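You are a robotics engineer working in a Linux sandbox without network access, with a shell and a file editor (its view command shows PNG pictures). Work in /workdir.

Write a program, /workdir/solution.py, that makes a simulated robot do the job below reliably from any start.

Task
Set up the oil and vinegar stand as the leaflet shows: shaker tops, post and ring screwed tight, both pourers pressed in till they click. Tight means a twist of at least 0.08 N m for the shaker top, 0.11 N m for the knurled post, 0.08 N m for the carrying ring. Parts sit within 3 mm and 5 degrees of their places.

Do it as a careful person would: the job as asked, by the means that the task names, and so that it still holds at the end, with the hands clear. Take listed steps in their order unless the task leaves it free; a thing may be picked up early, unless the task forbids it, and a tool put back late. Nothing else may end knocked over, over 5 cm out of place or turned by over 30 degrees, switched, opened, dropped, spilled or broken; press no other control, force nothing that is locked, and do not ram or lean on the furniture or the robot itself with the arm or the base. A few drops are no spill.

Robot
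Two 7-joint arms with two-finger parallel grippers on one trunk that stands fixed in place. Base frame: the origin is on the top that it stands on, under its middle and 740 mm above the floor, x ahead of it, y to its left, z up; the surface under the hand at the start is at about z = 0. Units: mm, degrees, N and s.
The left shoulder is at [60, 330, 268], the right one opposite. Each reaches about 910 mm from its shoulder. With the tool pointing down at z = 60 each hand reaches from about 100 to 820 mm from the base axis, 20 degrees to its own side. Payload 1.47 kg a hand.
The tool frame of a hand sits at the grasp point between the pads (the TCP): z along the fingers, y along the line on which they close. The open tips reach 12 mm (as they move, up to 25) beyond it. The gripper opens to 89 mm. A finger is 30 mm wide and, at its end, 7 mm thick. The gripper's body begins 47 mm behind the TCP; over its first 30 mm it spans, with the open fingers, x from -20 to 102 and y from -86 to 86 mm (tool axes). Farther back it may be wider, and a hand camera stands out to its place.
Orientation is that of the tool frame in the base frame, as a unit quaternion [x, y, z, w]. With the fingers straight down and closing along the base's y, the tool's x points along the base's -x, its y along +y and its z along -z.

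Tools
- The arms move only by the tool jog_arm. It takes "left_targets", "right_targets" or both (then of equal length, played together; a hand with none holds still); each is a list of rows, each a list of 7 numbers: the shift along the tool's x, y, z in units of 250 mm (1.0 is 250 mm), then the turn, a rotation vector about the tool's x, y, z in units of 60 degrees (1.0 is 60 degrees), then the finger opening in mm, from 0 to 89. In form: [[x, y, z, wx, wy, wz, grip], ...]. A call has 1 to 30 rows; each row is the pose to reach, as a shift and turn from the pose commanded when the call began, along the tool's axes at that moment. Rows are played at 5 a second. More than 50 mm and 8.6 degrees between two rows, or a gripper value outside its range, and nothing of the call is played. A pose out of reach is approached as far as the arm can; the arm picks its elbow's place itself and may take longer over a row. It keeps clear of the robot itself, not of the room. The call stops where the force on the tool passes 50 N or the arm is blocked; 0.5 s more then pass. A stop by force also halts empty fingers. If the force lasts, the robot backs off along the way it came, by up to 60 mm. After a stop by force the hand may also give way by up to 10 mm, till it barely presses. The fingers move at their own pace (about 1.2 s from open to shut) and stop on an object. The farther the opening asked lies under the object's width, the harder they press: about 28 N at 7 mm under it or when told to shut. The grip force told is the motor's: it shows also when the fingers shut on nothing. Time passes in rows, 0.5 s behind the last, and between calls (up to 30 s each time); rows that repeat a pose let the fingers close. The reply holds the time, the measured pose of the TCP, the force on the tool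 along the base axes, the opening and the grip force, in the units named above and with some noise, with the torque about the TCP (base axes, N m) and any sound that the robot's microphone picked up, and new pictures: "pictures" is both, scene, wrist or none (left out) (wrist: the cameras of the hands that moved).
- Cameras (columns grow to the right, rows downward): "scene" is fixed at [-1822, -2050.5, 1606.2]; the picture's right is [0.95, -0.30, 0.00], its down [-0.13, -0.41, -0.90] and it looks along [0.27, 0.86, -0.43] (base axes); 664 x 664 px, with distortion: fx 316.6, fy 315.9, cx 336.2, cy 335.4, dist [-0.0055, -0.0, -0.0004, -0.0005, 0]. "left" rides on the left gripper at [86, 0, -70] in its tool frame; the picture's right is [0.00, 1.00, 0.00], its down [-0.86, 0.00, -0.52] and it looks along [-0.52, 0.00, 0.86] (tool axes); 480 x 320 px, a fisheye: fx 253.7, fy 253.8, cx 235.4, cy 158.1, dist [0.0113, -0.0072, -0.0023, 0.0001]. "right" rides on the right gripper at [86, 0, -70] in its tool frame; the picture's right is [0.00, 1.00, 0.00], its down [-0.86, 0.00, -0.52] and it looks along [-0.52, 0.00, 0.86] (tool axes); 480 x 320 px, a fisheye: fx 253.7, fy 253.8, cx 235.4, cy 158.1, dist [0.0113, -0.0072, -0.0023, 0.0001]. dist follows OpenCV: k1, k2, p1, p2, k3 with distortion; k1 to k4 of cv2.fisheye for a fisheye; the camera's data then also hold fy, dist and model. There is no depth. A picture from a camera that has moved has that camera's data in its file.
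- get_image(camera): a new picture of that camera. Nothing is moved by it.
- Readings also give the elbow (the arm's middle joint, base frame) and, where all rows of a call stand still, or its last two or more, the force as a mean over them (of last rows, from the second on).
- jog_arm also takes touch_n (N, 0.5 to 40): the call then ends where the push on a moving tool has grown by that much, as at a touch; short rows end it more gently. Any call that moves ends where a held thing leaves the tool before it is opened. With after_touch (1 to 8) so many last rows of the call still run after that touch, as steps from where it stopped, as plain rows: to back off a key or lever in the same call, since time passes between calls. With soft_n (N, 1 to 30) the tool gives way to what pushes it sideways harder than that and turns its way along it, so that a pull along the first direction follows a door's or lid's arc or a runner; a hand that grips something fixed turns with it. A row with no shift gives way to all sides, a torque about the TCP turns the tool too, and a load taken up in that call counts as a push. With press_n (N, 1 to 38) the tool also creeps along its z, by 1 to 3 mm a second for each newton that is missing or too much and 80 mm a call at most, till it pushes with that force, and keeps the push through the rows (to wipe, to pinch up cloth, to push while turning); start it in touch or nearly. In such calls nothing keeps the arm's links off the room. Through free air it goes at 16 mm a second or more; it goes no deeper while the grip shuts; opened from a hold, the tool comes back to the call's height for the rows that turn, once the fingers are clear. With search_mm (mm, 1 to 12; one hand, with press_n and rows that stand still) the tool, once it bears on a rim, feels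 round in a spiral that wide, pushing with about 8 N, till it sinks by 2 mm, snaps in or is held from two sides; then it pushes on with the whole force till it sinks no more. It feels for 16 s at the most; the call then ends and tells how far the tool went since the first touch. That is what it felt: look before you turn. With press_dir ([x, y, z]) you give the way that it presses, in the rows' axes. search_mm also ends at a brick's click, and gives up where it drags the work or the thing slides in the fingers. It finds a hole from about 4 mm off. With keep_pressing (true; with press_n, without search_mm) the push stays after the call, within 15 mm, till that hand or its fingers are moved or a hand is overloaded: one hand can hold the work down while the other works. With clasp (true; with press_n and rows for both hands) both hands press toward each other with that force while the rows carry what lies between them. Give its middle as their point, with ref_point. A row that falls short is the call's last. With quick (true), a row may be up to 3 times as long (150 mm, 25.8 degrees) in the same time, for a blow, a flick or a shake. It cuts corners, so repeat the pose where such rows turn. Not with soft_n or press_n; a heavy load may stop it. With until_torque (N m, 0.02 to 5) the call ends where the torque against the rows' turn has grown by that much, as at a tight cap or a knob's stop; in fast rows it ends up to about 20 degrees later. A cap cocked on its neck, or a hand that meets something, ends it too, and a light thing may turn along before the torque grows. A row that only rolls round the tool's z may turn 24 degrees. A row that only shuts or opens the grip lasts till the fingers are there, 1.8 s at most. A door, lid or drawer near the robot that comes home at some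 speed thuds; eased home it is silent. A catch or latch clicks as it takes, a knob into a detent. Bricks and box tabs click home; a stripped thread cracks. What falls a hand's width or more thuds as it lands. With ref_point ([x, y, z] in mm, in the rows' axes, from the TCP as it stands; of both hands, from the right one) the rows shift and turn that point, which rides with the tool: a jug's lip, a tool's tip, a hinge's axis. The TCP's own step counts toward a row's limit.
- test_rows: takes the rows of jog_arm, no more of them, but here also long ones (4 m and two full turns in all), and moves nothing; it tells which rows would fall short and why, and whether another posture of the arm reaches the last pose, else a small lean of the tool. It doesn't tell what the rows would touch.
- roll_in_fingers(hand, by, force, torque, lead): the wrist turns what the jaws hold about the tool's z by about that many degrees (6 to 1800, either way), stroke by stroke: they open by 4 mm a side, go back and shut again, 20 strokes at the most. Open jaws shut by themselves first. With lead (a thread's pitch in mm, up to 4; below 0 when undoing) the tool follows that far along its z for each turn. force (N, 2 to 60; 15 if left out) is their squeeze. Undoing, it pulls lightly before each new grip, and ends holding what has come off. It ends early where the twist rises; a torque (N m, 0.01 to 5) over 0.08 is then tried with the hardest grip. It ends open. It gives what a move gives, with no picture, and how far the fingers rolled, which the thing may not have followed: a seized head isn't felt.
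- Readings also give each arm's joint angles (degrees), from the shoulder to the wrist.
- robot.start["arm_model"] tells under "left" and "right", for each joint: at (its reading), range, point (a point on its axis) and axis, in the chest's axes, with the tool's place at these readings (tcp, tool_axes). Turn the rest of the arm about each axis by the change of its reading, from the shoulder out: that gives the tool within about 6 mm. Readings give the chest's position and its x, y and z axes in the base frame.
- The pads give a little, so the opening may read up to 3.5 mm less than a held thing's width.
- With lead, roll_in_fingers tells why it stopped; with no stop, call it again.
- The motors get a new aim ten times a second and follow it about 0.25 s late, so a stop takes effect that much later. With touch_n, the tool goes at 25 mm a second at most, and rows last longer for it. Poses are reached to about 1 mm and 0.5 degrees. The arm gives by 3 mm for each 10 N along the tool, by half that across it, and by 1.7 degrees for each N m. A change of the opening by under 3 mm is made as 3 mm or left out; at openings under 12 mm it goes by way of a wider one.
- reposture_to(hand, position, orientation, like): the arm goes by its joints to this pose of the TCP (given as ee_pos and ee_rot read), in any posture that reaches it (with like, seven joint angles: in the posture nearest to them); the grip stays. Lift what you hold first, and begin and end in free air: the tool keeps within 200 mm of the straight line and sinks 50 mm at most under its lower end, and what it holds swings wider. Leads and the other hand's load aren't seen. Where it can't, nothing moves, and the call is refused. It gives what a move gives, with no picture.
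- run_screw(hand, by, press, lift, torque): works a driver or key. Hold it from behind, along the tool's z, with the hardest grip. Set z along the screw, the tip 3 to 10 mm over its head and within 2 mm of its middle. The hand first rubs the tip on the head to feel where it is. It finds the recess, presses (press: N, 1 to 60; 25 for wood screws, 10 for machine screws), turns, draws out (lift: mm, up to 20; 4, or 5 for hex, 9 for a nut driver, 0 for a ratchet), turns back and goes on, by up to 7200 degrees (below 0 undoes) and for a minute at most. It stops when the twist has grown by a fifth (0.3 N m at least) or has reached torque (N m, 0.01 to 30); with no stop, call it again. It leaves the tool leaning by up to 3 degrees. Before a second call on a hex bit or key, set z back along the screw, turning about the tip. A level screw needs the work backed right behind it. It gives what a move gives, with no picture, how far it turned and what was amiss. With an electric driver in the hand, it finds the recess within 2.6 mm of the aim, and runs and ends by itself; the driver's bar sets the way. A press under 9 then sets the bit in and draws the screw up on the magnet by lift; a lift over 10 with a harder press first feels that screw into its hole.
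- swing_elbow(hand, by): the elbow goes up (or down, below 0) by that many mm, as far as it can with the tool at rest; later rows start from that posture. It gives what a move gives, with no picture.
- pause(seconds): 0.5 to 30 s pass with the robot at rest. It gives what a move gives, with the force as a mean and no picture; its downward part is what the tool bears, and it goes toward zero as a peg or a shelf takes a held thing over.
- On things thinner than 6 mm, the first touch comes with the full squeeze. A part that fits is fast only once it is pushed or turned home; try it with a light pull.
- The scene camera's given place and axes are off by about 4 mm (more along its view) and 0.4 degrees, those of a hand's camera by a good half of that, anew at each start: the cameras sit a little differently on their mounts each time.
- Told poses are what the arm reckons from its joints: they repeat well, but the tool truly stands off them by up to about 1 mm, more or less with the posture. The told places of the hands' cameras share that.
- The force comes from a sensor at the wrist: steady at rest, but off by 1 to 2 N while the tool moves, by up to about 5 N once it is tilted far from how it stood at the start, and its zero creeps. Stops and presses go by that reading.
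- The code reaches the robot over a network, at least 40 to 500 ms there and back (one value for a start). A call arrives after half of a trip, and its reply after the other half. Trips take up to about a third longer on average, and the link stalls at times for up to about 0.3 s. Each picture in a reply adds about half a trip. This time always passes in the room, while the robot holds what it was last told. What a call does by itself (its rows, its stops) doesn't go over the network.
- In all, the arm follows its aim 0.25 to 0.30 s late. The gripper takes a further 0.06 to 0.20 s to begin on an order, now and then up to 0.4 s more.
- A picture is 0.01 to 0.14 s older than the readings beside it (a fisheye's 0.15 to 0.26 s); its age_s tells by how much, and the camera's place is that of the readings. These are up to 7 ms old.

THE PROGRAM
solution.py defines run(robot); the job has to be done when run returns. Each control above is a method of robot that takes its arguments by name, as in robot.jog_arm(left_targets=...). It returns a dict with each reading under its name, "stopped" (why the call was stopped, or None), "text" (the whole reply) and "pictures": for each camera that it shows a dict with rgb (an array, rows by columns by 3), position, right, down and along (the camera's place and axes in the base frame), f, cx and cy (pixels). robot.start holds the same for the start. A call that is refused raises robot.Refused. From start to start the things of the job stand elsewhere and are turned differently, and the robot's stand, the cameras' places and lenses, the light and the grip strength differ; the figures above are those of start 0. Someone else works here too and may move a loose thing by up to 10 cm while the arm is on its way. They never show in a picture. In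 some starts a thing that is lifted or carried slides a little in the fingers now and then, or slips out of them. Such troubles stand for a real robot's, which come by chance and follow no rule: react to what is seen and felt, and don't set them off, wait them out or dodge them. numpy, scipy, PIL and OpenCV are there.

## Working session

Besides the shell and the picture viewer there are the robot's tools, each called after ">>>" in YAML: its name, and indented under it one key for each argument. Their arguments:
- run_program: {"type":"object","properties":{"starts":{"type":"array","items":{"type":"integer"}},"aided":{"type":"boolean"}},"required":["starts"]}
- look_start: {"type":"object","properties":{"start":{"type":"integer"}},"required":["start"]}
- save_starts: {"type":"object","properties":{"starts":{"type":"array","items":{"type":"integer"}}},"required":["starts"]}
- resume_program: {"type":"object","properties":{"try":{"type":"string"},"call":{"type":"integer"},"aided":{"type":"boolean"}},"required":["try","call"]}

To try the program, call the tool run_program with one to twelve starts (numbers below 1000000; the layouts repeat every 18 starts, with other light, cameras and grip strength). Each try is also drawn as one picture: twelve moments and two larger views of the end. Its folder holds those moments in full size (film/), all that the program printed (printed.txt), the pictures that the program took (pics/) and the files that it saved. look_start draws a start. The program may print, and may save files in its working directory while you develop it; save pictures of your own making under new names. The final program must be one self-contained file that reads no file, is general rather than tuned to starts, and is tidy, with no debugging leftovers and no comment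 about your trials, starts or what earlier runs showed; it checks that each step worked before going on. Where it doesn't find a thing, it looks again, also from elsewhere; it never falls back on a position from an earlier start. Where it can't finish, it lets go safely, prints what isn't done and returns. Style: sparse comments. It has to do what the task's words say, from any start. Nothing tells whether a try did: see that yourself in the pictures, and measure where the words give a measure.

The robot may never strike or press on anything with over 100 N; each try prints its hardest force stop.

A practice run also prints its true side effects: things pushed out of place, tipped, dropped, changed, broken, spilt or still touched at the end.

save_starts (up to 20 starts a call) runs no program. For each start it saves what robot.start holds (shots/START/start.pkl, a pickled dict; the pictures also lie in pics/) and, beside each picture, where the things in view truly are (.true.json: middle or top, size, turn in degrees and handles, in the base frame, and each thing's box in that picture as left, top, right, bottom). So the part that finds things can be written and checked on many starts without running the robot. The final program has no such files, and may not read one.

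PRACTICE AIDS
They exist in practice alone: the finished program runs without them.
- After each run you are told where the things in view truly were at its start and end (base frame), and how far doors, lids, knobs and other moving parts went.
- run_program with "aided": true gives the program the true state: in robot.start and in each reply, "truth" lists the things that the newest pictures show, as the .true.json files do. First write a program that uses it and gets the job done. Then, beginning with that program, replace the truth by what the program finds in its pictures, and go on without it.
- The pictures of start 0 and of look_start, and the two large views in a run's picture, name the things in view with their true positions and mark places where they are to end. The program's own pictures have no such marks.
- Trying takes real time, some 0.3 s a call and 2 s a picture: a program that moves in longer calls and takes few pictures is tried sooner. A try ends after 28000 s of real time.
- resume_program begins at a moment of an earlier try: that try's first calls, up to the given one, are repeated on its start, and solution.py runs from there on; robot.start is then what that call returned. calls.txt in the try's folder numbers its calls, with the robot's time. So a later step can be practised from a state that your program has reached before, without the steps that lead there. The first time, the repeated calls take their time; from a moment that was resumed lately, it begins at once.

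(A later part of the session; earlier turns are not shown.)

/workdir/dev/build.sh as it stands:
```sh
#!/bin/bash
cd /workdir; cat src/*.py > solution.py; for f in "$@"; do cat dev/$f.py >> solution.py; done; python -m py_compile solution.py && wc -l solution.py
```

```bash
cd /workdir && cat src/g_find.py src/h_sight.py
```

```text
# ---------------------------------------------------------------- finding things

# Lightness, yellowness and redness of each material, counted from the table's, and how much they vary.
TONES = np.float32([[1 / 3, 1 / 3, 1 / 3], [.5, .5, -1], [.65, -1.35, .7]])
MATERIALS = [([40, 27, 0], [45, 9, 5]), ([-145, 11, 3], [38, 11, 6]), ([-90, 67, -44], [42, 28, 20]),
             ([-115, 46, 41], [42, 20, 20]), ([-20, 108, -36], [55, 30, 14]), ([-10, 83, -3], [45, 20, 8])]
COMPASS = round_about(12, 2 * np.pi)[:, :2]


def density(tones, mean, spread):
    spread = np.float32(spread)
    return np.prod((1 + ((tones - np.float32(mean)) / spread) ** 2 / 6) ** -3.5 / spread, -1)


class Evidence:
    """For each pixel of a view and each material: 0.5 if it shows there, -0.5 if not, 0 if known things leave it open."""

    def __init__(self, view, things):
        self.view, self.rays, self.doubtful, self.searched = view, view.rays(), [], set()
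        self.maps = np.zeros(self.rays.shape[:2] + (TABLE + 1,), np.float32)
        ground = view.eye - self.rays * view.eye[2] / np.minimum(self.rays[..., 2:], -.01)
        blocked = view.covered(view.blockers, 3) | ~view.inside(view.pixels(), 1)
        table = (length(ground - [330, 0, 0]) < 420) & (ground[..., 0] > 30) & ~blocked & ~view.covered(things)
        if table.sum() < 1500:
            return
        tones = view.image @ TONES.T
        light, yellow, _ = np.median(tones[table], 0)
        tones -= np.median(tones[table & (tones[..., 1] <= yellow) & (tones[..., 0] > light - 60)], 0)
        weight = np.exp(-length((tones - tones[..., :1].clip(0) * np.float32([0, .35, 0])) / np.float32([40, 10, 7])) ** 2)[..., None]
        local = tones - cv2.GaussianBlur(tones * weight, (0, 0), 12) / (cv2.GaussianBlur(weight, (0, 0), 12)[..., None] + .02)
        bare, shaded, scuffed = (density(local, [0, 0, 0], [10, 4, 3]), density(local, [-35, 0, 0], [25, 5, 4]),
                                 density(local, [5, 25, 0], [10, 18, 4]))
        odds = np.dstack([density(tones, *material) for material in MATERIALS] + [4 * bare + shaded + .15 * scuffed])
        self.maps[~blocked] = (odds / (odds.sum(-1, keepdims=True) + 1e-8) - .5)[~blocked]
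        self.doubtful = [thing for thing in things if self.bare_share(thing) > .35]
        for thing in things:
            self.explain(thing)

    def bare_share(self, thing):
        """How much of the thing lies where the picture shows the table."""
        return np.mean(self.lookup(self.view.project(apply(thing.pose, thing.skin[thing.skin_kinds != TABLE])), TABLE) > .2)

    def explain(self, thing):
        """A known thing may hide anything, and accounts for its own materials."""
        for kind in np.unique(thing.hull[:, 8]).astype(int):
            unexplained = np.arange(TABLE + 1) != kind
            unexplained[[WOOD, TABLE]] &= kind != BRASS, False
            pixels = self.view.covered([thing], 2, kind)
            self.maps[pixels] = self.maps[pixels].clip(0) * unexplained * (not isinstance(thing, Leaflet))

    def lookup(self, uv, kinds):
        u, v = np.moveaxis(np.rint(uv).astype(int), -1, 0)
        return self.maps[v.clip(0, self.maps.shape[0] - 1), u.clip(0, self.maps.shape[1] - 1), kinds]

    def likeness(self, thing, poses):
        """From 0 to 1: whether the thing's materials show where the poses put them, with table round about."""
        shown = self.lookup(self.view.project(apply(poses, thing.skin)), thing.skin_kinds)
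        groups = thing.skin_kinds[:, None] == np.unique(thing.skin_kinds)
        shares = ((shown + .5) * (shown != 0)) @ groups / (np.where(shown == 0, .3, 1) @ groups)
        uv = self.view.project(apply(poses, thing.shell[:, np.r_[0:16:2, 32:48:2]].reshape(-1, 3)))
        margin = 3 + 400 / length(poses[:, None, None, :3, 3] - self.view.eye)
        around = np.take_along_axis(uv, (uv @ COMPASS.T).argmax(1)[..., None], 1) + margin * COMPASS
        return shares.prod(1) ** (1 / shares.shape[1]) * np.sqrt(.5 + self.lookup(around, TABLE).mean(1))

    def guesses(self, thing, rests, n):
        """Poses at rest that put some point of the thing on a pixel of its material."""
        beside = cv2.GaussianBlur(self.maps[..., TABLE] + .5, (0, 0), 5) ** 2 * (self.rays[..., 2] < -.3)
        points = RNG.integers(len(thing.skin), size=n)
        pixels = np.zeros(n, int)
        for kind in np.unique(thing.skin_kinds):
            weight = np.cumsum(self.maps[..., kind].clip(0) * beside, dtype=float)
            these = thing.skin_kinds[points] == kind
            pixels[these] = np.searchsorted(weight, RNG.random(these.sum()) * weight[-1])
        poses = rot_z(RNG.uniform(0, 360, n)) @ np.array(rests)[RNG.integers(len(rests), size=n)]
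        rays, offsets = self.rays.reshape(-1, 3)[pixels], apply(poses, thing.skin[points, None])[:, 0]
        poses[:, :3, 3] += self.view.eye + rays * (offsets[:, 2:] - self.view.eye[2]) / rays[:, 2:] - offsets
        return poses[thing.skin_kinds[points] != TABLE]


def candidates(thing, source, evidence, rests, possible):
    """Distinct poses of the thing that suit the source picture, each moved to where it suits all the evidence best."""
    middle, size = (thing.low + thing.high) / 2, length(thing.high - thing.low)
    poses = source.guesses(thing, rests, 4000)
    poses = poses[possible(apply(poses, thing.skin[::8])).all(1)]
    scores = source.likeness(thing, poses)
    if not (scores > .1).any():
        return []
    for share, keep, tries in ((1, 40, 25), (.6, 20, 40), (.3, 8, 60), (.15, 4, 80), (.08, 4, 80)):
        poses = poses[np.argsort(-scores)[:300]]
        places = apply(poses, middle[None])
        crowded = np.tril(cdist(places[:, 0], places[:, 0]) < size / 3, -1).sum(1)
        order = np.argsort(crowded // (keep // 5 + 1), kind='stable')[:keep]
        poses, places, keep = poses[order], places[order] * [1, 1, 0], len(order)
        moves = RNG.normal(size=(keep, tries, 3)) * share * [size / 12 + 3, size / 12 + 3, 1500 / (size + 20)]
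        moves[..., 2] += 90 * RNG.integers(4, size=(keep, tries)) * (RNG.random((keep, tries)) < .2)
        moves[:, 0] = 0
        trials = frame(places + moves * [1, 1, 0], moves * UP) @ frame(-places) @ poses[:, None]
        totals = sum(each.likeness(thing, trials.reshape(-1, 4, 4)) for each in evidence).reshape(keep, tries)
        poses, scores = trials[np.arange(keep), totals.argmax(1)], totals.max(1)
    return poses[np.argsort(-scores)]


# ---------------------------------------------------------------- looking

SPOTS = np.mgrid[-60:900:40, -700:720:40, 0:1].reshape(3, -1).T
SEEN = .42


def quality(view, points, things):
    """How well the view shows the points, from 0 to 1."""
    uv, ways = view.project(points), points - view.eye
    hidden = view.sample(view.covered(things).astype(np.float32), uv.reshape(-1, len(SPOTS), 2)).reshape(uv.shape[:-1])
    return view.inside(uv, 15) * (1 - hidden) * np.clip((720 - length(ways)) / 300, .03, 1)


def around(centre, spread):
    weights = np.exp(-(length(SPOTS - centre * [1, 1, 0]) / spread) ** 2 / 2) + 1e-9
    return weights / weights.sum()


class Sight:
    """Takes pictures and keeps the poses of the cell's things up to date."""

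    def __init__(self, cell):
        self.cell = cell
        self.told = {arm: inv(arm.pose) @ told_pose(cell.readings['pictures'][arm.side]) for arm in cell.arms}
        self.mounts, self.finger_views, self.last = {}, {arm: [] for arm in cell.arms}, {}
        self.evidence, self.need = [], around(np.array([350, 0, 0]), 330)
        for arm in cell.arms:
            self.take_in(arm, cell.readings['pictures'][arm.side])

    def calibrate(self, arm, picture):
        """Finds where the camera truly sits from the outline of the open fingers."""
        views, fingers = self.finger_views[arm], Thing('fingers', FINGER_ENDS, at())
        views.append(View(picture, self.told[arm]))
        fit(fingers, views, [2, 2, 3.5, .2, .2, .2], self.told[arm])
        self.mounts[arm] = inv(fingers.pose) @ self.told[arm]

    def take_in(self, arm, picture):
        if arm not in self.mounts or arm.width > OPEN - 1 and len(self.finger_views[arm]) < 5:
            self.calibrate(arm, picture)
        blockers = [Thing('hand', hand_solids(arm.width), arm.pose), self.cell.trunk]
        for each in self.cell.arms:
            centres, radii = each.balls(each.joints[None], each.width)
            solids = [drum(r, z - r, z + r, WHITE, x, y) for (x, y, z), r in zip(centres[0], radii)]
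            blockers.append(Thing('arm', solids[:12] if each is arm else solids, at()))
        self.last[arm] = View(picture, arm.pose @ self.mounts[arm], blockers)
        return self.last[arm]

    def look(self, arm):
        """Takes a picture, and gives up the loose things that it shows to be gone."""
        arm.call('pause', seconds=.5)
        view = self.take_in(arm, arm.robot.get_image(camera=arm.side)['pictures'][arm.side])
        view.evidence = Evidence(view, self.cell.found())
        for thing in view.evidence.doubtful:
            if thing.host is None and thing.pose is not None and length(thing.middle - view.eye) < 450:
                if not self.refit(thing, view, [3, 3, 0, 0, 0, 3]) > SEEN - .1:
                    self.lose(thing)
        return view

    def lose(self, thing):
        self.need = around(thing.middle, 80) + .1 * around(thing.middle, 300) + self.need / (1 + 100 * self.need.sum())
        self.evidence = []
        thing.host = thing.local = None
        return Trouble(f'the {thing.name} is not where it was')

    def refit(self, thing, view, sigma, pivot=None, wide=3):
        """Corrects the pose of the thing, with all that it carries. Returns how well it showed, NaN if out of sight."""
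        whole, others = self.cell.assembly(thing)
        before = thing.pose
        best, pose = -1, before
        for scale in {1, wide}:
            whole.pose = before
            support = fit(whole, [view], np.multiply(sigma, scale), pivot, others)
            if not support < best + .1:
                best, pose = support, whole.pose
            if not best < .62:
                break
        thing.pose = pose if best > SEEN else before
        return best

    def detect(self, thing, source):
        """Sets the thing's pose if two pictures agree on it. A place that only one shows is marked for another look."""
        whole, others = self.cell.assembly(thing)
        rests = thing.rests if thing.handled or len(self.evidence) > 12 else thing.rests[:1]
        for pose in candidates(whole, source, self.evidence[-10:], rests, self.cell.on_table):
            scores = np.array([each.likeness(whole, pose[None])[0] for each in self.evidence])
            views = [each.view for each, score in zip(self.evidence, scores) if score > .25]
            whole.pose = pose
            if (scores > .35).sum() > 1:
                turn = 300 / length(whole.high - whole.low)
                if fit(whole, views[-5:], [3, 3, 0, 0, 0, turn], others=others) > thing.sharpness:
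                    thing.pose = whole.pose
                    return True
            elif scores.max() > .45:
                self.need += around(whole.middle, 50) * self.need.sum() / 4
        thing.local = None
        return False

    def best_view(self):
        """The arm and joint angles that show the most of what is needed for the least travel."""
        cell, need, n, options = self.cell, self.need, 400, []
        loaded = [arm for arm in cell.arms if arm.load]
        for arm in loaded or cell.arms:
            if cell.table is None:
                places = RNG.uniform([270, -130, 350], [400, 130, 420], (n, 3))
            else:
                places = SPOTS[RNG.choice(len(need), n, p=need / need.sum())] + RNG.normal([0, 0, 290], [130, 130, 60], (n, 3))
            turns = at(*-arm.pose[:3, 3]) @ arm.pose if loaded else pointing_down(0, RNG.uniform(-25, 10, n))
            poses = frame(places) @ rot_z(RNG.uniform(0, 360, n)) @ turns
            q, ok = arm.solve(poses)
            ok[ok] = cell.gaps(arm, q[ok], OPEN, arm.load_balls(), cell.other(arm).parked) > 30
            ok &= ~arm.shuns(q)
            q, poses, view = q[ok], poses[ok] @ self.mounts[arm], copy(self.last[arm])
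            if not len(q):
                continue
            seen = quality(view, apply(view.pose @ inv(poses), SPOTS), view.blockers[:1])
            effort = 200 + np.abs(q - arm.joints).max(1) + np.abs(cell.other(arm).joints - cell.other(arm).parked).max()
            for i in np.argsort(-seen @ need / effort)[:12]:
                view.pose = poses[i]
                options.append((seen[i] * (quality(view, SPOTS, [cell.trunk, *cell.found()]) > 0) @ need / effort[i], arm, q[i]))
        if not options:
            raise Trouble('no place to look from')
        return max(options, key=lambda option: option[0])[1:]

    def study(self, view):
        cell = self.cell
        self.evidence.append(view.evidence)
        self.need *= 1 - .7 * quality(view, SPOTS, [*view.blockers, *cell.found()])
        awaited = set()
        for thing in cell.things:
            # A part is not looked for while a larger one of its material is missing, whose foot might pass for it.
            if thing.local is not None or len(self.evidence) < 2 or awaited & set(thing.skin_kinds):
                continue
            for source in self.evidence[::-1]:
                if thing.local is None and thing not in source.searched and self.detect(thing, source):
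                    for each in self.evidence:
                        each.explain(thing)
                source.searched.add(thing)
            if cell.table is None:
                if thing.local is None:
                    return
                cell.set_table(thing.pose)
            if thing.local is None and isinstance(thing, Part):
                awaited |= set(thing.skin_kinds)

    def search(self):
        """Looks from place to place till all things are found."""
        cell = self.cell
        for _ in range(20):
            missing = [thing for thing in cell.things if thing.local is None]
            cell.floor = max([0] + [min(cell.assembly(thing)[0].high[2], 265) for thing in missing])
            if not missing:
                return
            self.need *= np.where(cell.on_table(SPOTS, 30), 1, .3)
            arm, joints = self.best_view()
            if arm.load is None and arm.grip < OPEN:
                arm.set_grip(OPEN)
            cell.take_turn(arm, joints)
            self.study(self.look(arm))
        self.need += around(np.array([350, 0, 0]), 330) * self.need.sum()
        raise Trouble('not found: ' + ', '.join(thing.name for thing in missing))
```

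```bash
cd /workdir && cat src/j_job.py; cat dev/aid.py; cat dev/log.sh
```

```text
# ---------------------------------------------------------------- the job

TIGHT = .2


class Job:
    def __init__(self, robot):
        self.cell = Cell(robot)
        self.sight = Sight(self.cell)
        plinth = self.plinth = Thing('plinth', PLINTH)
        shakers = [Shaker('salt shaker'), Shaker('pepper shaker', BLACK)]
        bottles = [Bottle('oil bottle', GREEN), Bottle('vinegar bottle', RED)]
        post = Post('knurled post')
        self.steps = [*((shaker, plinth, at(*xy, 20)) for shaker, xy in zip(shakers, SQUARE_SEATS)),
                      *((Top('shaker top'), shaker, at(z=48)) for shaker in shakers),
                      (post, plinth, at(*STUD, 20)), (Ring('carrying ring'), post, at(z=130)),
                      *((bottle, plinth, at(*xy, 20)) for bottle, xy in zip(bottles, ROUND_SEATS)),
                      *((Pourer('pourer'), bottle, at(z=100)) for bottle in bottles)]
        parts = sorted((step[0] for step in self.steps), key=lambda part: -np.prod(part.high - part.low))
        self.cell.things = [plinth, Leaflet('leaflet', Leaflet.solids), Thing('block', BLOCK), *parts]
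        self.stops = None

    def seats(self, part, host, seat):
        pose = host.pose @ seat
        pose[:3, :3] = self.plinth.pose[:3, :3]
        return pose @ rot_z(part.spins)

    def check_stand(self, view):
        plinth = self.plinth
        if plinth.pose is None:
            raise Trouble('the stand was moved')
        plinth.pose = at(z=-plinth.pose[2, 3]) @ plinth.pose
        if self.sight.refit(plinth, view, [3, 3, .3, 0, 0, 2]) < SEEN:
            raise self.sight.lose(plinth)

    def pick(self, part, plan):
        cell, sight, arm, hold = self.cell, self.sight, plan.arm, plan.hold
        held, before = inv(part.pose) @ plan.pose, part.middle
        arm.set_grip(plan.opening)
        cell.take_turn(arm, plan.joints)
        view = sight.look(arm)
        if len(cell.found()) < len(cell.things):
            return
        for thing in cell.things:
            if thing is not part and thing.host is None and thing.distance(before) < 80:
                sight.refit(thing, view, [2, 2, 0, 0, 0, 2])
        spin = 0 if part.pose[2, 2] > .9 and not isinstance(part, Shaker) else 6
        if not sight.refit(part, view, [4, 4, 0, 0, 0, spin]) > SEEN:
            raise sight.lose(part)
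        pose = part.pose @ held
        if length(part.middle - before) > 12 or np.isinf(cell.rate(arm, pose[None], pose[None] @ at(z=-HOVER), plan.opening)[1][0]):
            return
        part.handled = True
        arm.straight(pose @ at(z=-HOVER + 15))
        if arm.straight(pose, step=5, touch_n=7)['stopped']:
            raise sight.lose(part)
        arm.set_grip(0)
        if abs(arm.width - hold.width) > 3.5:
            raise sight.lose(part)
        arm.load, arm.hold, arm.held_width = part, hold, arm.width
        part.host, part.local, part.turned = arm, inv(held), 0
        arm.follow(at(z=np.array([.5, 1, 2, 3, 5, 10, RISE])) @ arm.aim)

    def bring_over(self, arm, seats):
        """Brings the part in the hand over one of the seats. Returns that seat's number and a picture from there."""
        part = arm.load
        plan = self.cell.plan_place(arm, part, seats, inv(part.local), arm.hold)
        if np.isinf(plan.cost):
            self.stops = np.vstack([spot @ rot_z(part.spins) for spot in self.cell.free_spots(part, part.middle)])
            raise Trouble(f'the {part.name} cannot be put down with this grasp')
        chosen = length((seats - plan.pose @ part.local).reshape(-1, 16)).argmin()
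        self.cell.take_turn(arm, plan.joints)
        view = self.sight.look(arm)
        self.sight.refit(part, view, [1.5, .3, 1.5, .5, 3, 1], arm.pose @ at(z=tip_reach(arm.width) - arm.hold.depth))
        return chosen, view

    def lower(self, arm, seat, entry):
        """Lowers the part onto the seat, slowly from the height entry on. Returns how far above the seat it stopped."""
        target = seat @ inv(arm.load.local)
        arm.straight(at(z=entry + 16) @ target)
        arm.straight(at(z=entry + 5) @ target, step=4)
        lag = (arm.aim - arm.pose)[:3, 3] * [1, 1, 0]
        if not arm.straight(at(*lag - 5 * UP) @ target, step=1.5, touch_n=5)['stopped']:
            raise Trouble(f'the {arm.load.name} met no seat')
        return arm.pose[2, 3] - target[2, 3]

    def let_go(self, arm, host, pose):
        part, arm.load = arm.load, None
        part.host = host
        part.pose = pose
        arm.set_grip(arm.held_width + 10)
        arm.straight(arm.aim @ at(z=-HOVER))

    def put(self, arm, host, seat):
        part = arm.load
        chosen, view = self.bring_over(arm, self.seats(part, host, seat))
        self.check_stand(view)
        if host is not self.plinth and not self.sight.refit(host, view, [.7, .7, 0, 0, 0, 1.5], wide=1) > SEEN:
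            raise Trouble(f'the {host.name} is not seen in its place')
        seat = self.seats(part, host, seat)[chosen] @ at(z=part.travel)
        if self.lower(arm, seat, part.overlap) > 2.3:
            arm.jog(arm.aim[None], hold=2, press_n=9, search_mm=4, press_dir=(-arm.aim[2, :3]).tolist())
            if (part.pose - seat)[2, 3] > 2.3:
                raise Trouble(f'the {part.name} does not go in')
        self.let_go(arm, host, seat)
        self.check_seated(arm, part)

    def check_seated(self, arm, part):
        view, meant = self.sight.look(arm), part.local
        self.check_stand(view)
        support = self.sight.refit(part, view, [.7, .7, 2, 1, 1, 2], part.pose, wide=1)
        off, part.local = inv(meant) @ part.local, meant
        if support < SEEN or length(off[:3, 3]) > 2.8 or angle_between(off[:3, 2], UP) > 4:
            raise self.sight.lose(part)

    def reach_down(self, part, opening):
        """Brings a hand just above the seated part. Returns the arm, the grip pose, its roll and all the free rolls."""
        hold, ring = part.finish, isinstance(part, Ring)
        from_above = hold.spot @ pointing_down(0) @ at(z=hold.depth - tip_reach(hold.width))
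        arm, rolls, joints = self.cell.plan_strokes(part.pose @ from_above, opening)
        first = np.argmax(rolls % 180 == 0) if ring else 0 if part.turns else len(rolls) // 2
        arm.set_grip(opening)
        self.cell.take_turn(arm, joints[first])
        view = self.sight.look(arm)
        self.check_stand(view)
        if self.sight.refit(part, view, [.7, .7, 0, 0, 0, 3 * ring], wide=1) < SEEN:
            raise self.sight.lose(part)
        grip = part.pose @ from_above
        arm.straight(grip @ rot_z(rolls[first]) @ at(z=-45))
        if arm.straight(grip @ rot_z(rolls[first]), step=5, touch_n=7)['stopped']:
            raise Trouble(f'the hand met something at the {part.name}')
        return arm, grip, rolls[first], rolls

    def press(self, part):
        """Presses on the collar with the finger tips, astride the spout, till it clicks."""
        arm = self.reach_down(part, part.finish.width)[0]
        start, zero, arm.heard = arm.aim, arm.read('wrist_force')[2], ''
        for depth in np.arange(4, 25, 1.2):
            arm.straight(start @ at(z=depth))
            if 'snap' in arm.heard or arm.read('wrist_force')[2] - zero > 41:
                break
        arm.straight(start @ at(z=-HOVER), step=10)
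        if 'snap' not in arm.heard:
            raise Trouble('the pourer does not click')
        part.local = part.local @ at(z=-part.travel)
        self.check_seated(arm, part)

    def screw(self, part):
        ring, width, total = isinstance(part, Ring), part.finish.width, 360 * part.turns
        opening = 56 if ring else width + 12
        arm, grip, roll, rolls = self.reach_down(part, opening)
        if ring and not part.turned:
            roll = self.square_up(arm, part, roll, rolls)
        while True:
            zero, idle = arm.read('wrist_force'), arm.read('wrist_torque')[2]
            arm.set_grip(0)
            if abs(arm.width - width) > 3.5:
                raise self.sight.lose(part)
            grip = at(*.1 * (arm.read('wrist_force') - zero) * [1, 1, 0]) @ grip
            span = rolls[-1] - roll
            fast = np.clip(total - 60 - part.turned, 0, span)
            angles = np.r_[np.linspace(0, fast, int(fast / 22) + 2), np.linspace(fast, span, int((span - fast) / 4) + 2)]
            angles = np.unique(angles)[1:]
            sunk = (np.minimum(part.turned + angles, total) - min(part.turned, total)) * part.travel / total
            reply = arm.follow(grip @ rot_z(roll + angles) @ at(z=sunk), until_torque=TIGHT)
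            tight = reply['stopped'] or arm.read('wrist_torque')[2] - idle > .8 * TIGHT
            done = (turn_of(inv(grip @ rot_z(roll)) @ arm.pose)[2] + 10) % 360 - 10
            sunk = np.interp(done, angles, sunk)
            part.turned += done
            part.local = part.local @ rot_z(-done) @ at(z=-sunk)
            grip = grip @ at(z=sunk)
            arm.set_grip(opening)
            if tight or part.turned > total + 400:
                break
            end, roll = roll + done, (rolls[0] + (roll + done - rolls[0]) % 180 if ring else rolls[0])
            arm.follow(grip @ rot_z(np.linspace(end, roll, int((end - roll) / 22) + 2)[1:]))
        arm.straight(arm.aim @ at(z=-HOVER))
        if not tight or part.turned < total - 100:
            raise Trouble(f'the {part.name} is not tight')
        self.check_seated(arm, part)

    def square_up(self, arm, ring, roll, rolls):
        """The ring ends as it stood when the thread took it, so it is lifted off and put back in line with the stand."""
        skew = (turn_of(inv(self.plinth.pose) @ ring.pose)[2] + 90) % 180 - 93
        turn = min((a for a in (skew, skew - 180, skew + 180) if rolls[0] <= roll + a < rolls[-1]), key=abs, default=0)
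        if abs(turn) < 2:
            return roll
        arm.set_grip(0)
        arm.straight(arm.aim @ at(z=-5), step=.35)
        arm.straight(arm.aim @ rot_z(turn))
        arm.straight(arm.aim @ at(z=8), step=1, touch_n=4)
        ring.local = ring.local @ rot_z(-turn)
        return roll + turn

    def advance(self, part, host, seat):
        """Does the next thing that the part needs, and tells whether it is done."""
        cell = self.cell
        self.sight.search()
        if isinstance(part.host, Arm):
            arm = part.host
            if self.stops is None:
                self.put(arm, host, seat)
                return part.finish is None
            stop = self.stops[self.bring_over(arm, self.stops)[0]]
            self.lower(arm, stop, 0)
            self.let_go(arm, None, stop)
        elif part.host is None and length((inv(host.pose @ seat) @ part.pose)[:3, 3]) < 3 + part.travel:
            part.ride_on(host)
            return part.finish is None
        elif part.host is None:
            seats = self.seats(part, host, seat)
            plan, self.stops = cell.plan_pick(part, seats, part.holds[:1]), None
            if not plan:
                plan, self.stops = cell.plan_detour(part, seats)
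            self.pick(part, plan)
        else:
            self.screw(part) if part.turns else self.press(part)
            return True
        return False

    def back_off(self, arm):
        arm.call('pause', seconds=1)
        if arm.lost_load():
            self.sight.lose(arm.load)
            arm.load = None
        if arm.load is None and arm.read('finger_force') > 5:
            arm.set_grip(arm.width + 12)
        if self.cell.gaps(arm, arm.joints[None], arm.width, arm.load_balls())[0] < 15 or arm.pose[2, 3] < 150:
            arm.straight(at(z=RISE) @ arm.aim if arm.load else arm.aim @ at(z=-40))

    def fold_arms(self):
        for arm in self.cell.arms:
            arm.straight(at(z=max(0, 340 - arm.aim[2, 3])) @ arm.aim, step=40)
        self.cell.floor = 265
        for arm in self.cell.arms:
            self.cell.travel(arm, FOLDED)
            self.sight.study(self.sight.look(arm))

    def attempt(self, action, *arguments):
        try:
            return action(*arguments)
        except Trouble as trouble:
            print(trouble)
            self.cell.doubt += 2
            for arm in self.cell.arms if action != self.back_off else ():
                self.attempt(self.back_off, arm)

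    def run(self):
        self.attempt(self.fold_arms)
        for part, host, seat in self.steps:
            self.cell.doubt = 0
            if not any(self.attempt(self.advance, part, host, seat) for _ in range(16)):
                print('giving up at', part.name)
                break
        for arm in self.cell.arms:
            self.attempt(self.cell.travel, arm, arm.parked)


def run(robot):
    Job(robot).run()


# ======== dev aid
import pickle, time, traceback
np.set_printoptions(precision=1, suppress=True, linewidth=250)
import builtins
LOG = open('log.txt', 'w')
def print(*a, **k):
    builtins.print(*a, file=LOG, flush=True)
    if not str(a[0]).startswith((' ', 'VIEW', 'screwed')): builtins.print(NV[0], *[str(x)[-700:] for x in a])
FITS = []; TRUTH = []; NV = [0]; T0 = time.process_time()
_call = Arm.call
def call(self, tool, **o):
    try: r = _call(self, tool, **o)
    except Trouble: print('  REFUSED', tool, np.round(self.joints), np.round(o.get('like', [])), np.round(o.get('position', []))); raise
    extra = {k: v for k, v in r.items() if not k.startswith(('left_', 'right_', 'chest', 'stopped', 'left joints', 'right joints')) and k not in ('text', 'pictures', 'truth', 'clock')}
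    if tool != 'pause':
        rows = o.get(self.side + '_targets', [])
        print(f"  {r['clock']:.0f} {self.side[0]} {tool[:3]}{len(rows) or ''}", {k: v for k, v in o.items() if k in ('touch_n', 'until_torque', 'search_mm')} or '', self.pose[:3, 3], 'q', np.round(self.joints).astype(int), 'w', self.width, 'F', self.read('wrist_force'), 'Tz %.2f' % self.read('wrist_torque')[2], (r['stopped'] or '').replace('stopped in ', '')[:75], extra or '')
    return r
Arm.call = call
_take = Sight.take_in
def take_in(self, arm, p):
    v = _take(self, arm, p); v.truth = list(TRUTH); v.n = NV[0]
    import sys
    if sys._getframe(1).f_code.co_name != 'look': return v
    NV[0] += 1; v.n = NV[0]; why = sys._getframe(2).f_code.co_name
    print('VIEW', v.n, why, arm.side, 'cpu %.0f' % (time.process_time() - T0))
    pickle.dump(dict(picture={**p, 'rgb': cv2.imencode('.png', p['rgb'])[1]}, pose=v.pose, tcp=arm.pose, side=arm.side, why=why, truth=v.truth, width=arm.width,
                     blockers=[(b.name, b.solids, b.pose) for b in v.blockers], things=[(t.name, t.pose, getattr(t.host, 'name', getattr(t.host, 'side', None))) for t in self.cell.things]), open(f'v{v.n:03d}.pkl', 'wb'))
    return v
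Sight.take_in = take_in
def vs_truth(thing, truth):
    ts = [t for t in truth if thing.name in t['name']]
    if not ts: return ''
    t = min(ts, key=lambda t: length(t['centre'] - thing.middle)); return f"truth {t['centre']} {t['yaw']} {t['tilt']} err {thing.middle - t['centre'] if thing.name != 'leaflet' else (thing.pose - true_pose(t))[:3, 3]}"
_detect = Sight.detect
def detect(self, thing, source):
    QUIET[0] = True; r = _detect(self, thing, source); QUIET[0] = False
    if r:
        msg = vs_truth(thing, [t for e in self.evidence[::-1] for t in e.view.truth]); print('  found', thing.name, thing.middle, msg)
        ts = [length(t['centre'] - thing.middle) for e in self.evidence for t in e.view.truth if thing.name in t['name']]
        if ts and min(ts) > (40 if thing.name == 'leaflet' else 8) and thing.name != 'plinth': print('BAD FIND', thing.name, thing.middle, msg)
    return r
Sight.detect = detect
_lose = Sight.lose
def lose(self, thing):
    import sys
    print('lose', thing.name, 'in', sys._getframe(1).f_code.co_name, thing.middle, vs_truth(thing, TRUTH)); return _lose(self, thing)
Sight.lose = lose
_screw = Job.screw
def screw(self, part):
    try: _screw(self, part)
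    finally: print('screwed', part.name, part.turned)
Job.screw = screw
_fit = fit
def fit(thing, views, sigma, pivot=None, others=()):
    if thing.name != 'fingers' and not QUIET[0]:
        FITS.append(dict(view=views[-1].n, name=thing.name, solids=thing.solids, before=thing.pose, sigma=sigma, pivot=pivot, others=[(o.name, o.pose) for o in others], held=isinstance(thing.host, Arm))); pickle.dump(FITS, open('fits.pkl', 'wb'))
    before = thing.pose; u = _fit(thing, views, sigma, pivot, others); d = thing.pose @ inv(before)
    if thing.name == 'fingers': print('    cal', round(u, 2), thing.pose[:3, 3]); return u
    if not QUIET[0]:
        msg = vs_truth(thing, views[-1].truth)
        print('    fit', thing.name, round(u, 2), 'moved', thing.pose[:3, 3] - before[:3, 3], turn_of(d), msg)
    return u
QUIET = [False]
_run = run
def run(robot):
    _get = robot.get_image
    def get_image(**k):
        r = _get(**k); TRUTH[:] = r.get('truth') or []; return r
    robot.get_image = get_image
    try: _run(robot)
    except Exception: print(traceback.format_exc())
    print('cpu', time.process_time() - T0)
def true_pose(t):
    c, name = np.array(t['centre'], float), t['name']
    if 'leaflet' in name: return at(c[0], c[1], 0) @ rot_z(t['yaw']) @ Leaflet.rests[0]
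    if t['tilt'] < 3 or not any(k in name for k in ('ring', 'pourer', 'bottle', 'shaker', 'post')):
        return at(c[0], c[1], t['foot_top_z'][0]) @ rot_z(t['yaw'])
    if 'ring' in name: return at(*c) @ rot_z(t['yaw'] - 90) @ rot_y(t['tilt']) @ rot_z(90) @ at(z=-28.3)
    return at(*c) @ rot_z(t['yaw'] + 180) @ rot_y(t['tilt']) @ at(z=-t['size'][2] / 2)
#!/bin/bash
# short form of a try's log: log.sh RUN [from-pattern] [lines]
f=$(ls -d /workdir/runs/$1*)/log.txt
sed -e 's/ q \[[^]]*\]//' -e 's/ ([a-z]* hand)//' -e 's/the force on the tool changed.*/TOUCH/' -e 's/the torque grew.*/TORQUE/' -e 's/it sank and bears again, or is held from two sides; the */SANK /' -e 's/  */ /g' $f | awk -v p="$2" 'p=="" || index($0,p){on=1} on' | head -${3:-80} | cut -c1-190
```

```bash
cd /workdir && dev/build.sh aid && cp -r src /tmp/src_ctx_start
```

```text
1506 solution.py
```

>>> run_program:
  starts: [0,1,2,3]
  aided: true

```text
start 0: the program ran to its end; ended at 634 s after 409 calls; force stops 0; side effects: none; picture: runs/030_start0/film.png
truly, at the start (base frame, mm): salt shaker middle [272.0, 148.0, 29.0], turned -31.0 degrees; pepper shaker middle [229.0, -221.0, 29.0], turned 173.0 degrees; oil bottle middle [418.0, 136.0, 58.0], turned -130.0 degrees; vinegar bottle middle [149.0, 120.0, 58.0], turned -165.0 degrees; shaker top middle [257.0, -326.0, 9.0], turned 134.0 degrees; shaker top middle [180.0, -341.0, 9.0], turned -79.0 degrees; knurled post middle [368.0, -246.0, 75.0], turned -91.0 degrees; carrying ring middle [440.0, -21.0, 7.0], turned -56.0 degrees; pourer middle [125.0, -161.0, 11.0], turned 48.0 degrees; leaflet middle [635.0, -140.0, 133.0], turned -100.0 degrees; marble plinth middle [305.0, -50.0, 20.0], turned -90.0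 degrees
truly, at the end (base frame, mm): salt shaker middle [269.0, -4.0, 49.0], turned -2.0 degrees; pepper shaker middle [268.0, -94.0, 49.0], turned 179.0 degrees; oil bottle middle [335.0, 9.0, 78.0], turned 138.0 degrees; vinegar bottle middle [334.0, -107.0, 78.0], turned -141.0 degrees; shaker top middle [269.0, -4.0, 77.0], turned -111.0 degrees; shaker top middle [268.0, -94.0, 77.0], turned 86.0 degrees; knurled post middle [316.0, -49.0, 90.0], turned -63.0 degrees; carrying ring middle [316.0, -49.0, 179.0], turned -87.0 degrees; pourer middle [334.0, -107.0, 151.0], turned -88.0 degrees; pourer middle [335.0, 9.0, 151.0], turned 15.0 degrees
8 lose shaker top in look [ 254.6 -323.6    8.5] truth [257.0, -326.0, 9.0] 134.0 0 err [-2.4  2.4 -0.5]
52 cpu 28.700662796

start 1: the program ran to its end; ended at 1054 s after 480 calls; force stops 0; side effects: none; picture: runs/030_start1/film.png
truly, at the start (base frame, mm): salt shaker middle [241.0, 56.0, 29.0], turned -151.0 degrees; pepper shaker middle [199.0, 108.0, 29.0], turned -60.0 degrees; oil bottle middle [27.0, 148.0, 58.0], turned -20.0 degrees; vinegar bottle middle [143.0, 48.0, 58.0], turned -103.0 degrees; shaker top middle [366.0, -253.0, 9.0], turned -34.0 degrees; shaker top middle [669.0, -63.0, 9.0], turned 92.0 degrees; knurled post middle [495.0, -181.0, 75.0], turned -54.0 degrees; carrying ring middle [208.0, -196.0, 7.0], turned -142.0 degrees; pourer middle [430.0, -17.0, 11.0], turned -145.0 degrees; pourer middle [395.0, -336.0, 11.0], turned 12.0 degrees; leaflet middle [474.0, 191.0, 133.0], turned -51.0 degrees; fittings block middle [530.0, -229.0, 10.0], turned -54.0 degrees; marble plinth middle [322.0, -102.0, 20.0], turned -45.0 degrees
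truly, at the end (base frame, mm): salt shaker middle [264.0, -96.0, 49.0], turned 134.0 degrees; pepper shaker middle [328.0, -160.0, 49.0], turned -135.0 degrees; oil bottle middle [27.0, 148.0, 58.0], turned -20.0 degrees; vinegar bottle middle [143.0, 48.0, 58.0], turned -103.0 degrees; shaker top middle [264.0, -96.0, 77.0], turned 166.0 degrees; shaker top middle [669.0, -63.0, 9.0], turned 92.0 degrees; knurled post middle [495.0, -181.0, 75.0], turned -54.0 degrees; carrying ring middle [208.0, -196.0, 7.0], turned -142.0 degrees; pourer middle [430.0, -17.0, 11.0], turned -145.0 degrees; pourer middle [395.0, -336.0, 11.0], turned 12.0 degrees; leaflet middle [474.0, 191.0, 133.0], turned -51.0 degrees
3 BAD FIND leaflet [557.8 120.5 102.5] truth [474.0, 191.0, 133.0] -51.0 0 err [ 68.2 -83.6   0. ]
6 reposture_to was refused: it found no way there; nothing moved
22 BAD FIND shaker top [ 577.3 -316.8    8.5] truth [366.0, -253.0, 9.0] -34.0 0 err [211.3 -63.8  -0.5]
34 lose shaker top in look [ 577.3 -316.8    8.5] truth [669.0, -63.0, 9.0] 92.0 0 err [ -91.7 -253.8   -0.5]
54 not found: shaker top
74 not found: shaker top
94 not found: shaker top
103 BAD FIND shaker top [ 357.6 -190.6    8.5] truth [264.0, -96.0, 77.0] 166.0 0 err [ 93.6 -94.6 -68.5]
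103 no way to take hold of the shaker top
103 no way to take hold of the shaker top
103 no way to take hold of the shaker top
103 no way to take hold of the shaker top
103 no way to take hold of the shaker top
103 no way to take hold of the shaker top
103 no way to take hold of the shaker top
103 no way to take hold of the shaker top
103 no way to take hold of the shaker top
103 no way to take hold of the shaker top
103 no way to take hold of the shaker top
103 no way to take hold of the shaker top
103 giving up at shaker top
103 cpu 290.94857874400003

start 2: the program ran to its end; ended at 304 s after 110 calls; force stops 0; side effects: none; picture: runs/030_start2/film.png
truly, at the start (base frame, mm): salt shaker middle [464.0, -151.0, 29.0], turned -47.0 degrees; pepper shaker middle [757.0, 67.0, 29.0], turned -20.0 degrees; oil bottle middle [603.0, 94.0, 58.0], turned 79.0 degrees; vinegar bottle middle [772.0, -163.0, 58.0], turned 92.0 degrees; shaker top middle [320.0, 112.0, 9.0], turned 26.0 degrees; shaker top middle [95.0, 143.0, 9.0], turned -91.0 degrees; knurled post middle [267.0, -93.0, 75.0], turned -172.0 degrees; carrying ring middle [488.0, 142.0, 7.0], turned 97.0 degrees; pourer middle [287.0, -6.0, 11.0], turned 161.0 degrees; pourer middle [232.0, 11.0, 11.0], turned 95.0 degrees; marble plinth middle [450.0, -5.0, 20.0], turned -180.0 degrees; leaflet middle [516.0, -364.0, 133.0], turned -178.0 degrees; fittings block middle [208.0, -101.0, 10.0], turned -172.0 degrees
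truly, at the end (base frame, mm): salt shaker middle [495.0, 32.0, 49.0], turned 0.0 degrees; pepper shaker middle [405.0, 31.0, 49.0], turned -90.0 degrees; oil bottle middle [603.0, 94.0, 58.0], turned 79.0 degrees; vinegar bottle middle [772.0, -163.0, 58.0], turned 92.0 degrees; shaker top middle [320.0, 112.0, 9.0], turned 26.0 degrees; shaker top middle [95.0, 143.0, 9.0], turned -91.0 degrees; knurled post middle [267.0, -93.0, 75.0], turned -172.0 degrees; carrying ring middle [488.0, 142.0, 7.0], turned 97.0 degrees; pourer middle [287.0, -6.0, 11.0], turned 161.0 degrees; pourer middle [232.0, 11.0, 11.0], turned 95.0 degrees; leaflet middle [516.0, -364.0, 133.0], turned -178.0 degrees
12 lose pepper shaker in check_seated [405.1  30.3  48.4] truth [405.0, 31.0, 49.0] -90.0 0 err [ 0.1 -0.7 -0.6]
12 the pepper shaker is not where it was
14 BAD FIND pepper shaker [417.8  35.4  28.5] truth [405.0, 31.0, 49.0] -90.0 0 err [ 12.8   4.4 -20.5]
14 no way to take hold of the pepper shaker
14 no way to take hold of the pepper shaker
14 no way to take hold of the pepper shaker
14 no way to take hold of the pepper shaker
14 no way to take hold of the pepper shaker
14 no way to take hold of the pepper shaker
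14 no way to take hold of the pepper shaker
14 no way to take hold of the pepper shaker
14 no way to take hold of the pepper shaker
14 no way to take hold of the pepper shaker
14 no way to take hold of the pepper shaker
14 no way to take hold of the pepper shaker
14 no way to take hold of the pepper shaker
14 no way to take hold of the pepper shaker
14 giving up at pepper shaker
14 cpu 112.88215085499999

start 3: the program ran to its end; ended at 727 s after 455 calls; force stops 0; side effects: none; picture: runs/030_start3/film.png
truly, at the start (base frame, mm): salt shaker middle [440.0, -34.0, 29.0], turned 135.0 degrees; pepper shaker middle [413.0, 78.0, 29.0], turned 157.0 degrees; oil bottle middle [339.0, 270.0, 58.0], turned 158.0 degrees; vinegar bottle middle [395.0, 381.0, 58.0], turned -55.0 degrees; shaker top middle [126.0, -165.0, 9.0], turned -25.0 degrees; shaker top middle [212.0, -271.0, 9.0], turned -120.0 degrees; knurled post middle [358.0, -142.0, 75.0], turned -94.0 degrees; carrying ring middle [172.0, -12.0, 7.0], turned 73.0 degrees; pourer middle [542.0, -191.0, 11.0], turned -102.0 degrees; pourer middle [210.0, -130.0, 11.0], turned 128.0 degrees; fittings block middle [353.0, -202.0, 10.0], turned -94.0 degrees; marble plinth middle [305.0, 50.0, 20.0], turned -90.0 degrees; leaflet middle [636.0, 133.0, 133.0], turned -92.0 degrees
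truly, at the end (base frame, mm): salt shaker middle [269.0, 94.0, 49.0], turned -178.0 degrees; pepper shaker middle [273.0, 4.0, 49.0], turned -177.0 degrees; oil bottle middle [334.0, 109.0, 78.0], turned -130.0 degrees; vinegar bottle middle [340.0, -6.0, 78.0], turned 147.0 degrees; shaker top middle [269.0, 94.0, 77.0], turned 158.0 degrees; shaker top middle [273.0, 4.0, 77.0], turned 78.0 degrees; knurled post middle [319.0, 51.0, 90.0], turned -59.0 degrees; carrying ring middle [319.0, 51.0, 179.0], turned 98.0 degrees; pourer middle [340.0, -6.0, 151.0], turned -32.0 degrees; pourer middle [334.0, 109.0, 151.0], turned 47.0 degrees
13 the salt shaker does not go in
30 the knurled post does not go in
38 jog_arm was refused: row 1 steps farther than a row can; nothing moved
44 stopped (left hand): the held thing left the tool; the commanded pose is now the measured one
44 lose vinegar bottle in back_off [395.2 381.   83. ] truth [395.0, 381.0, 58.0] -55.0 0 err [ 0.2 -0.  25. ]
59 cpu 41.334896963000006
```

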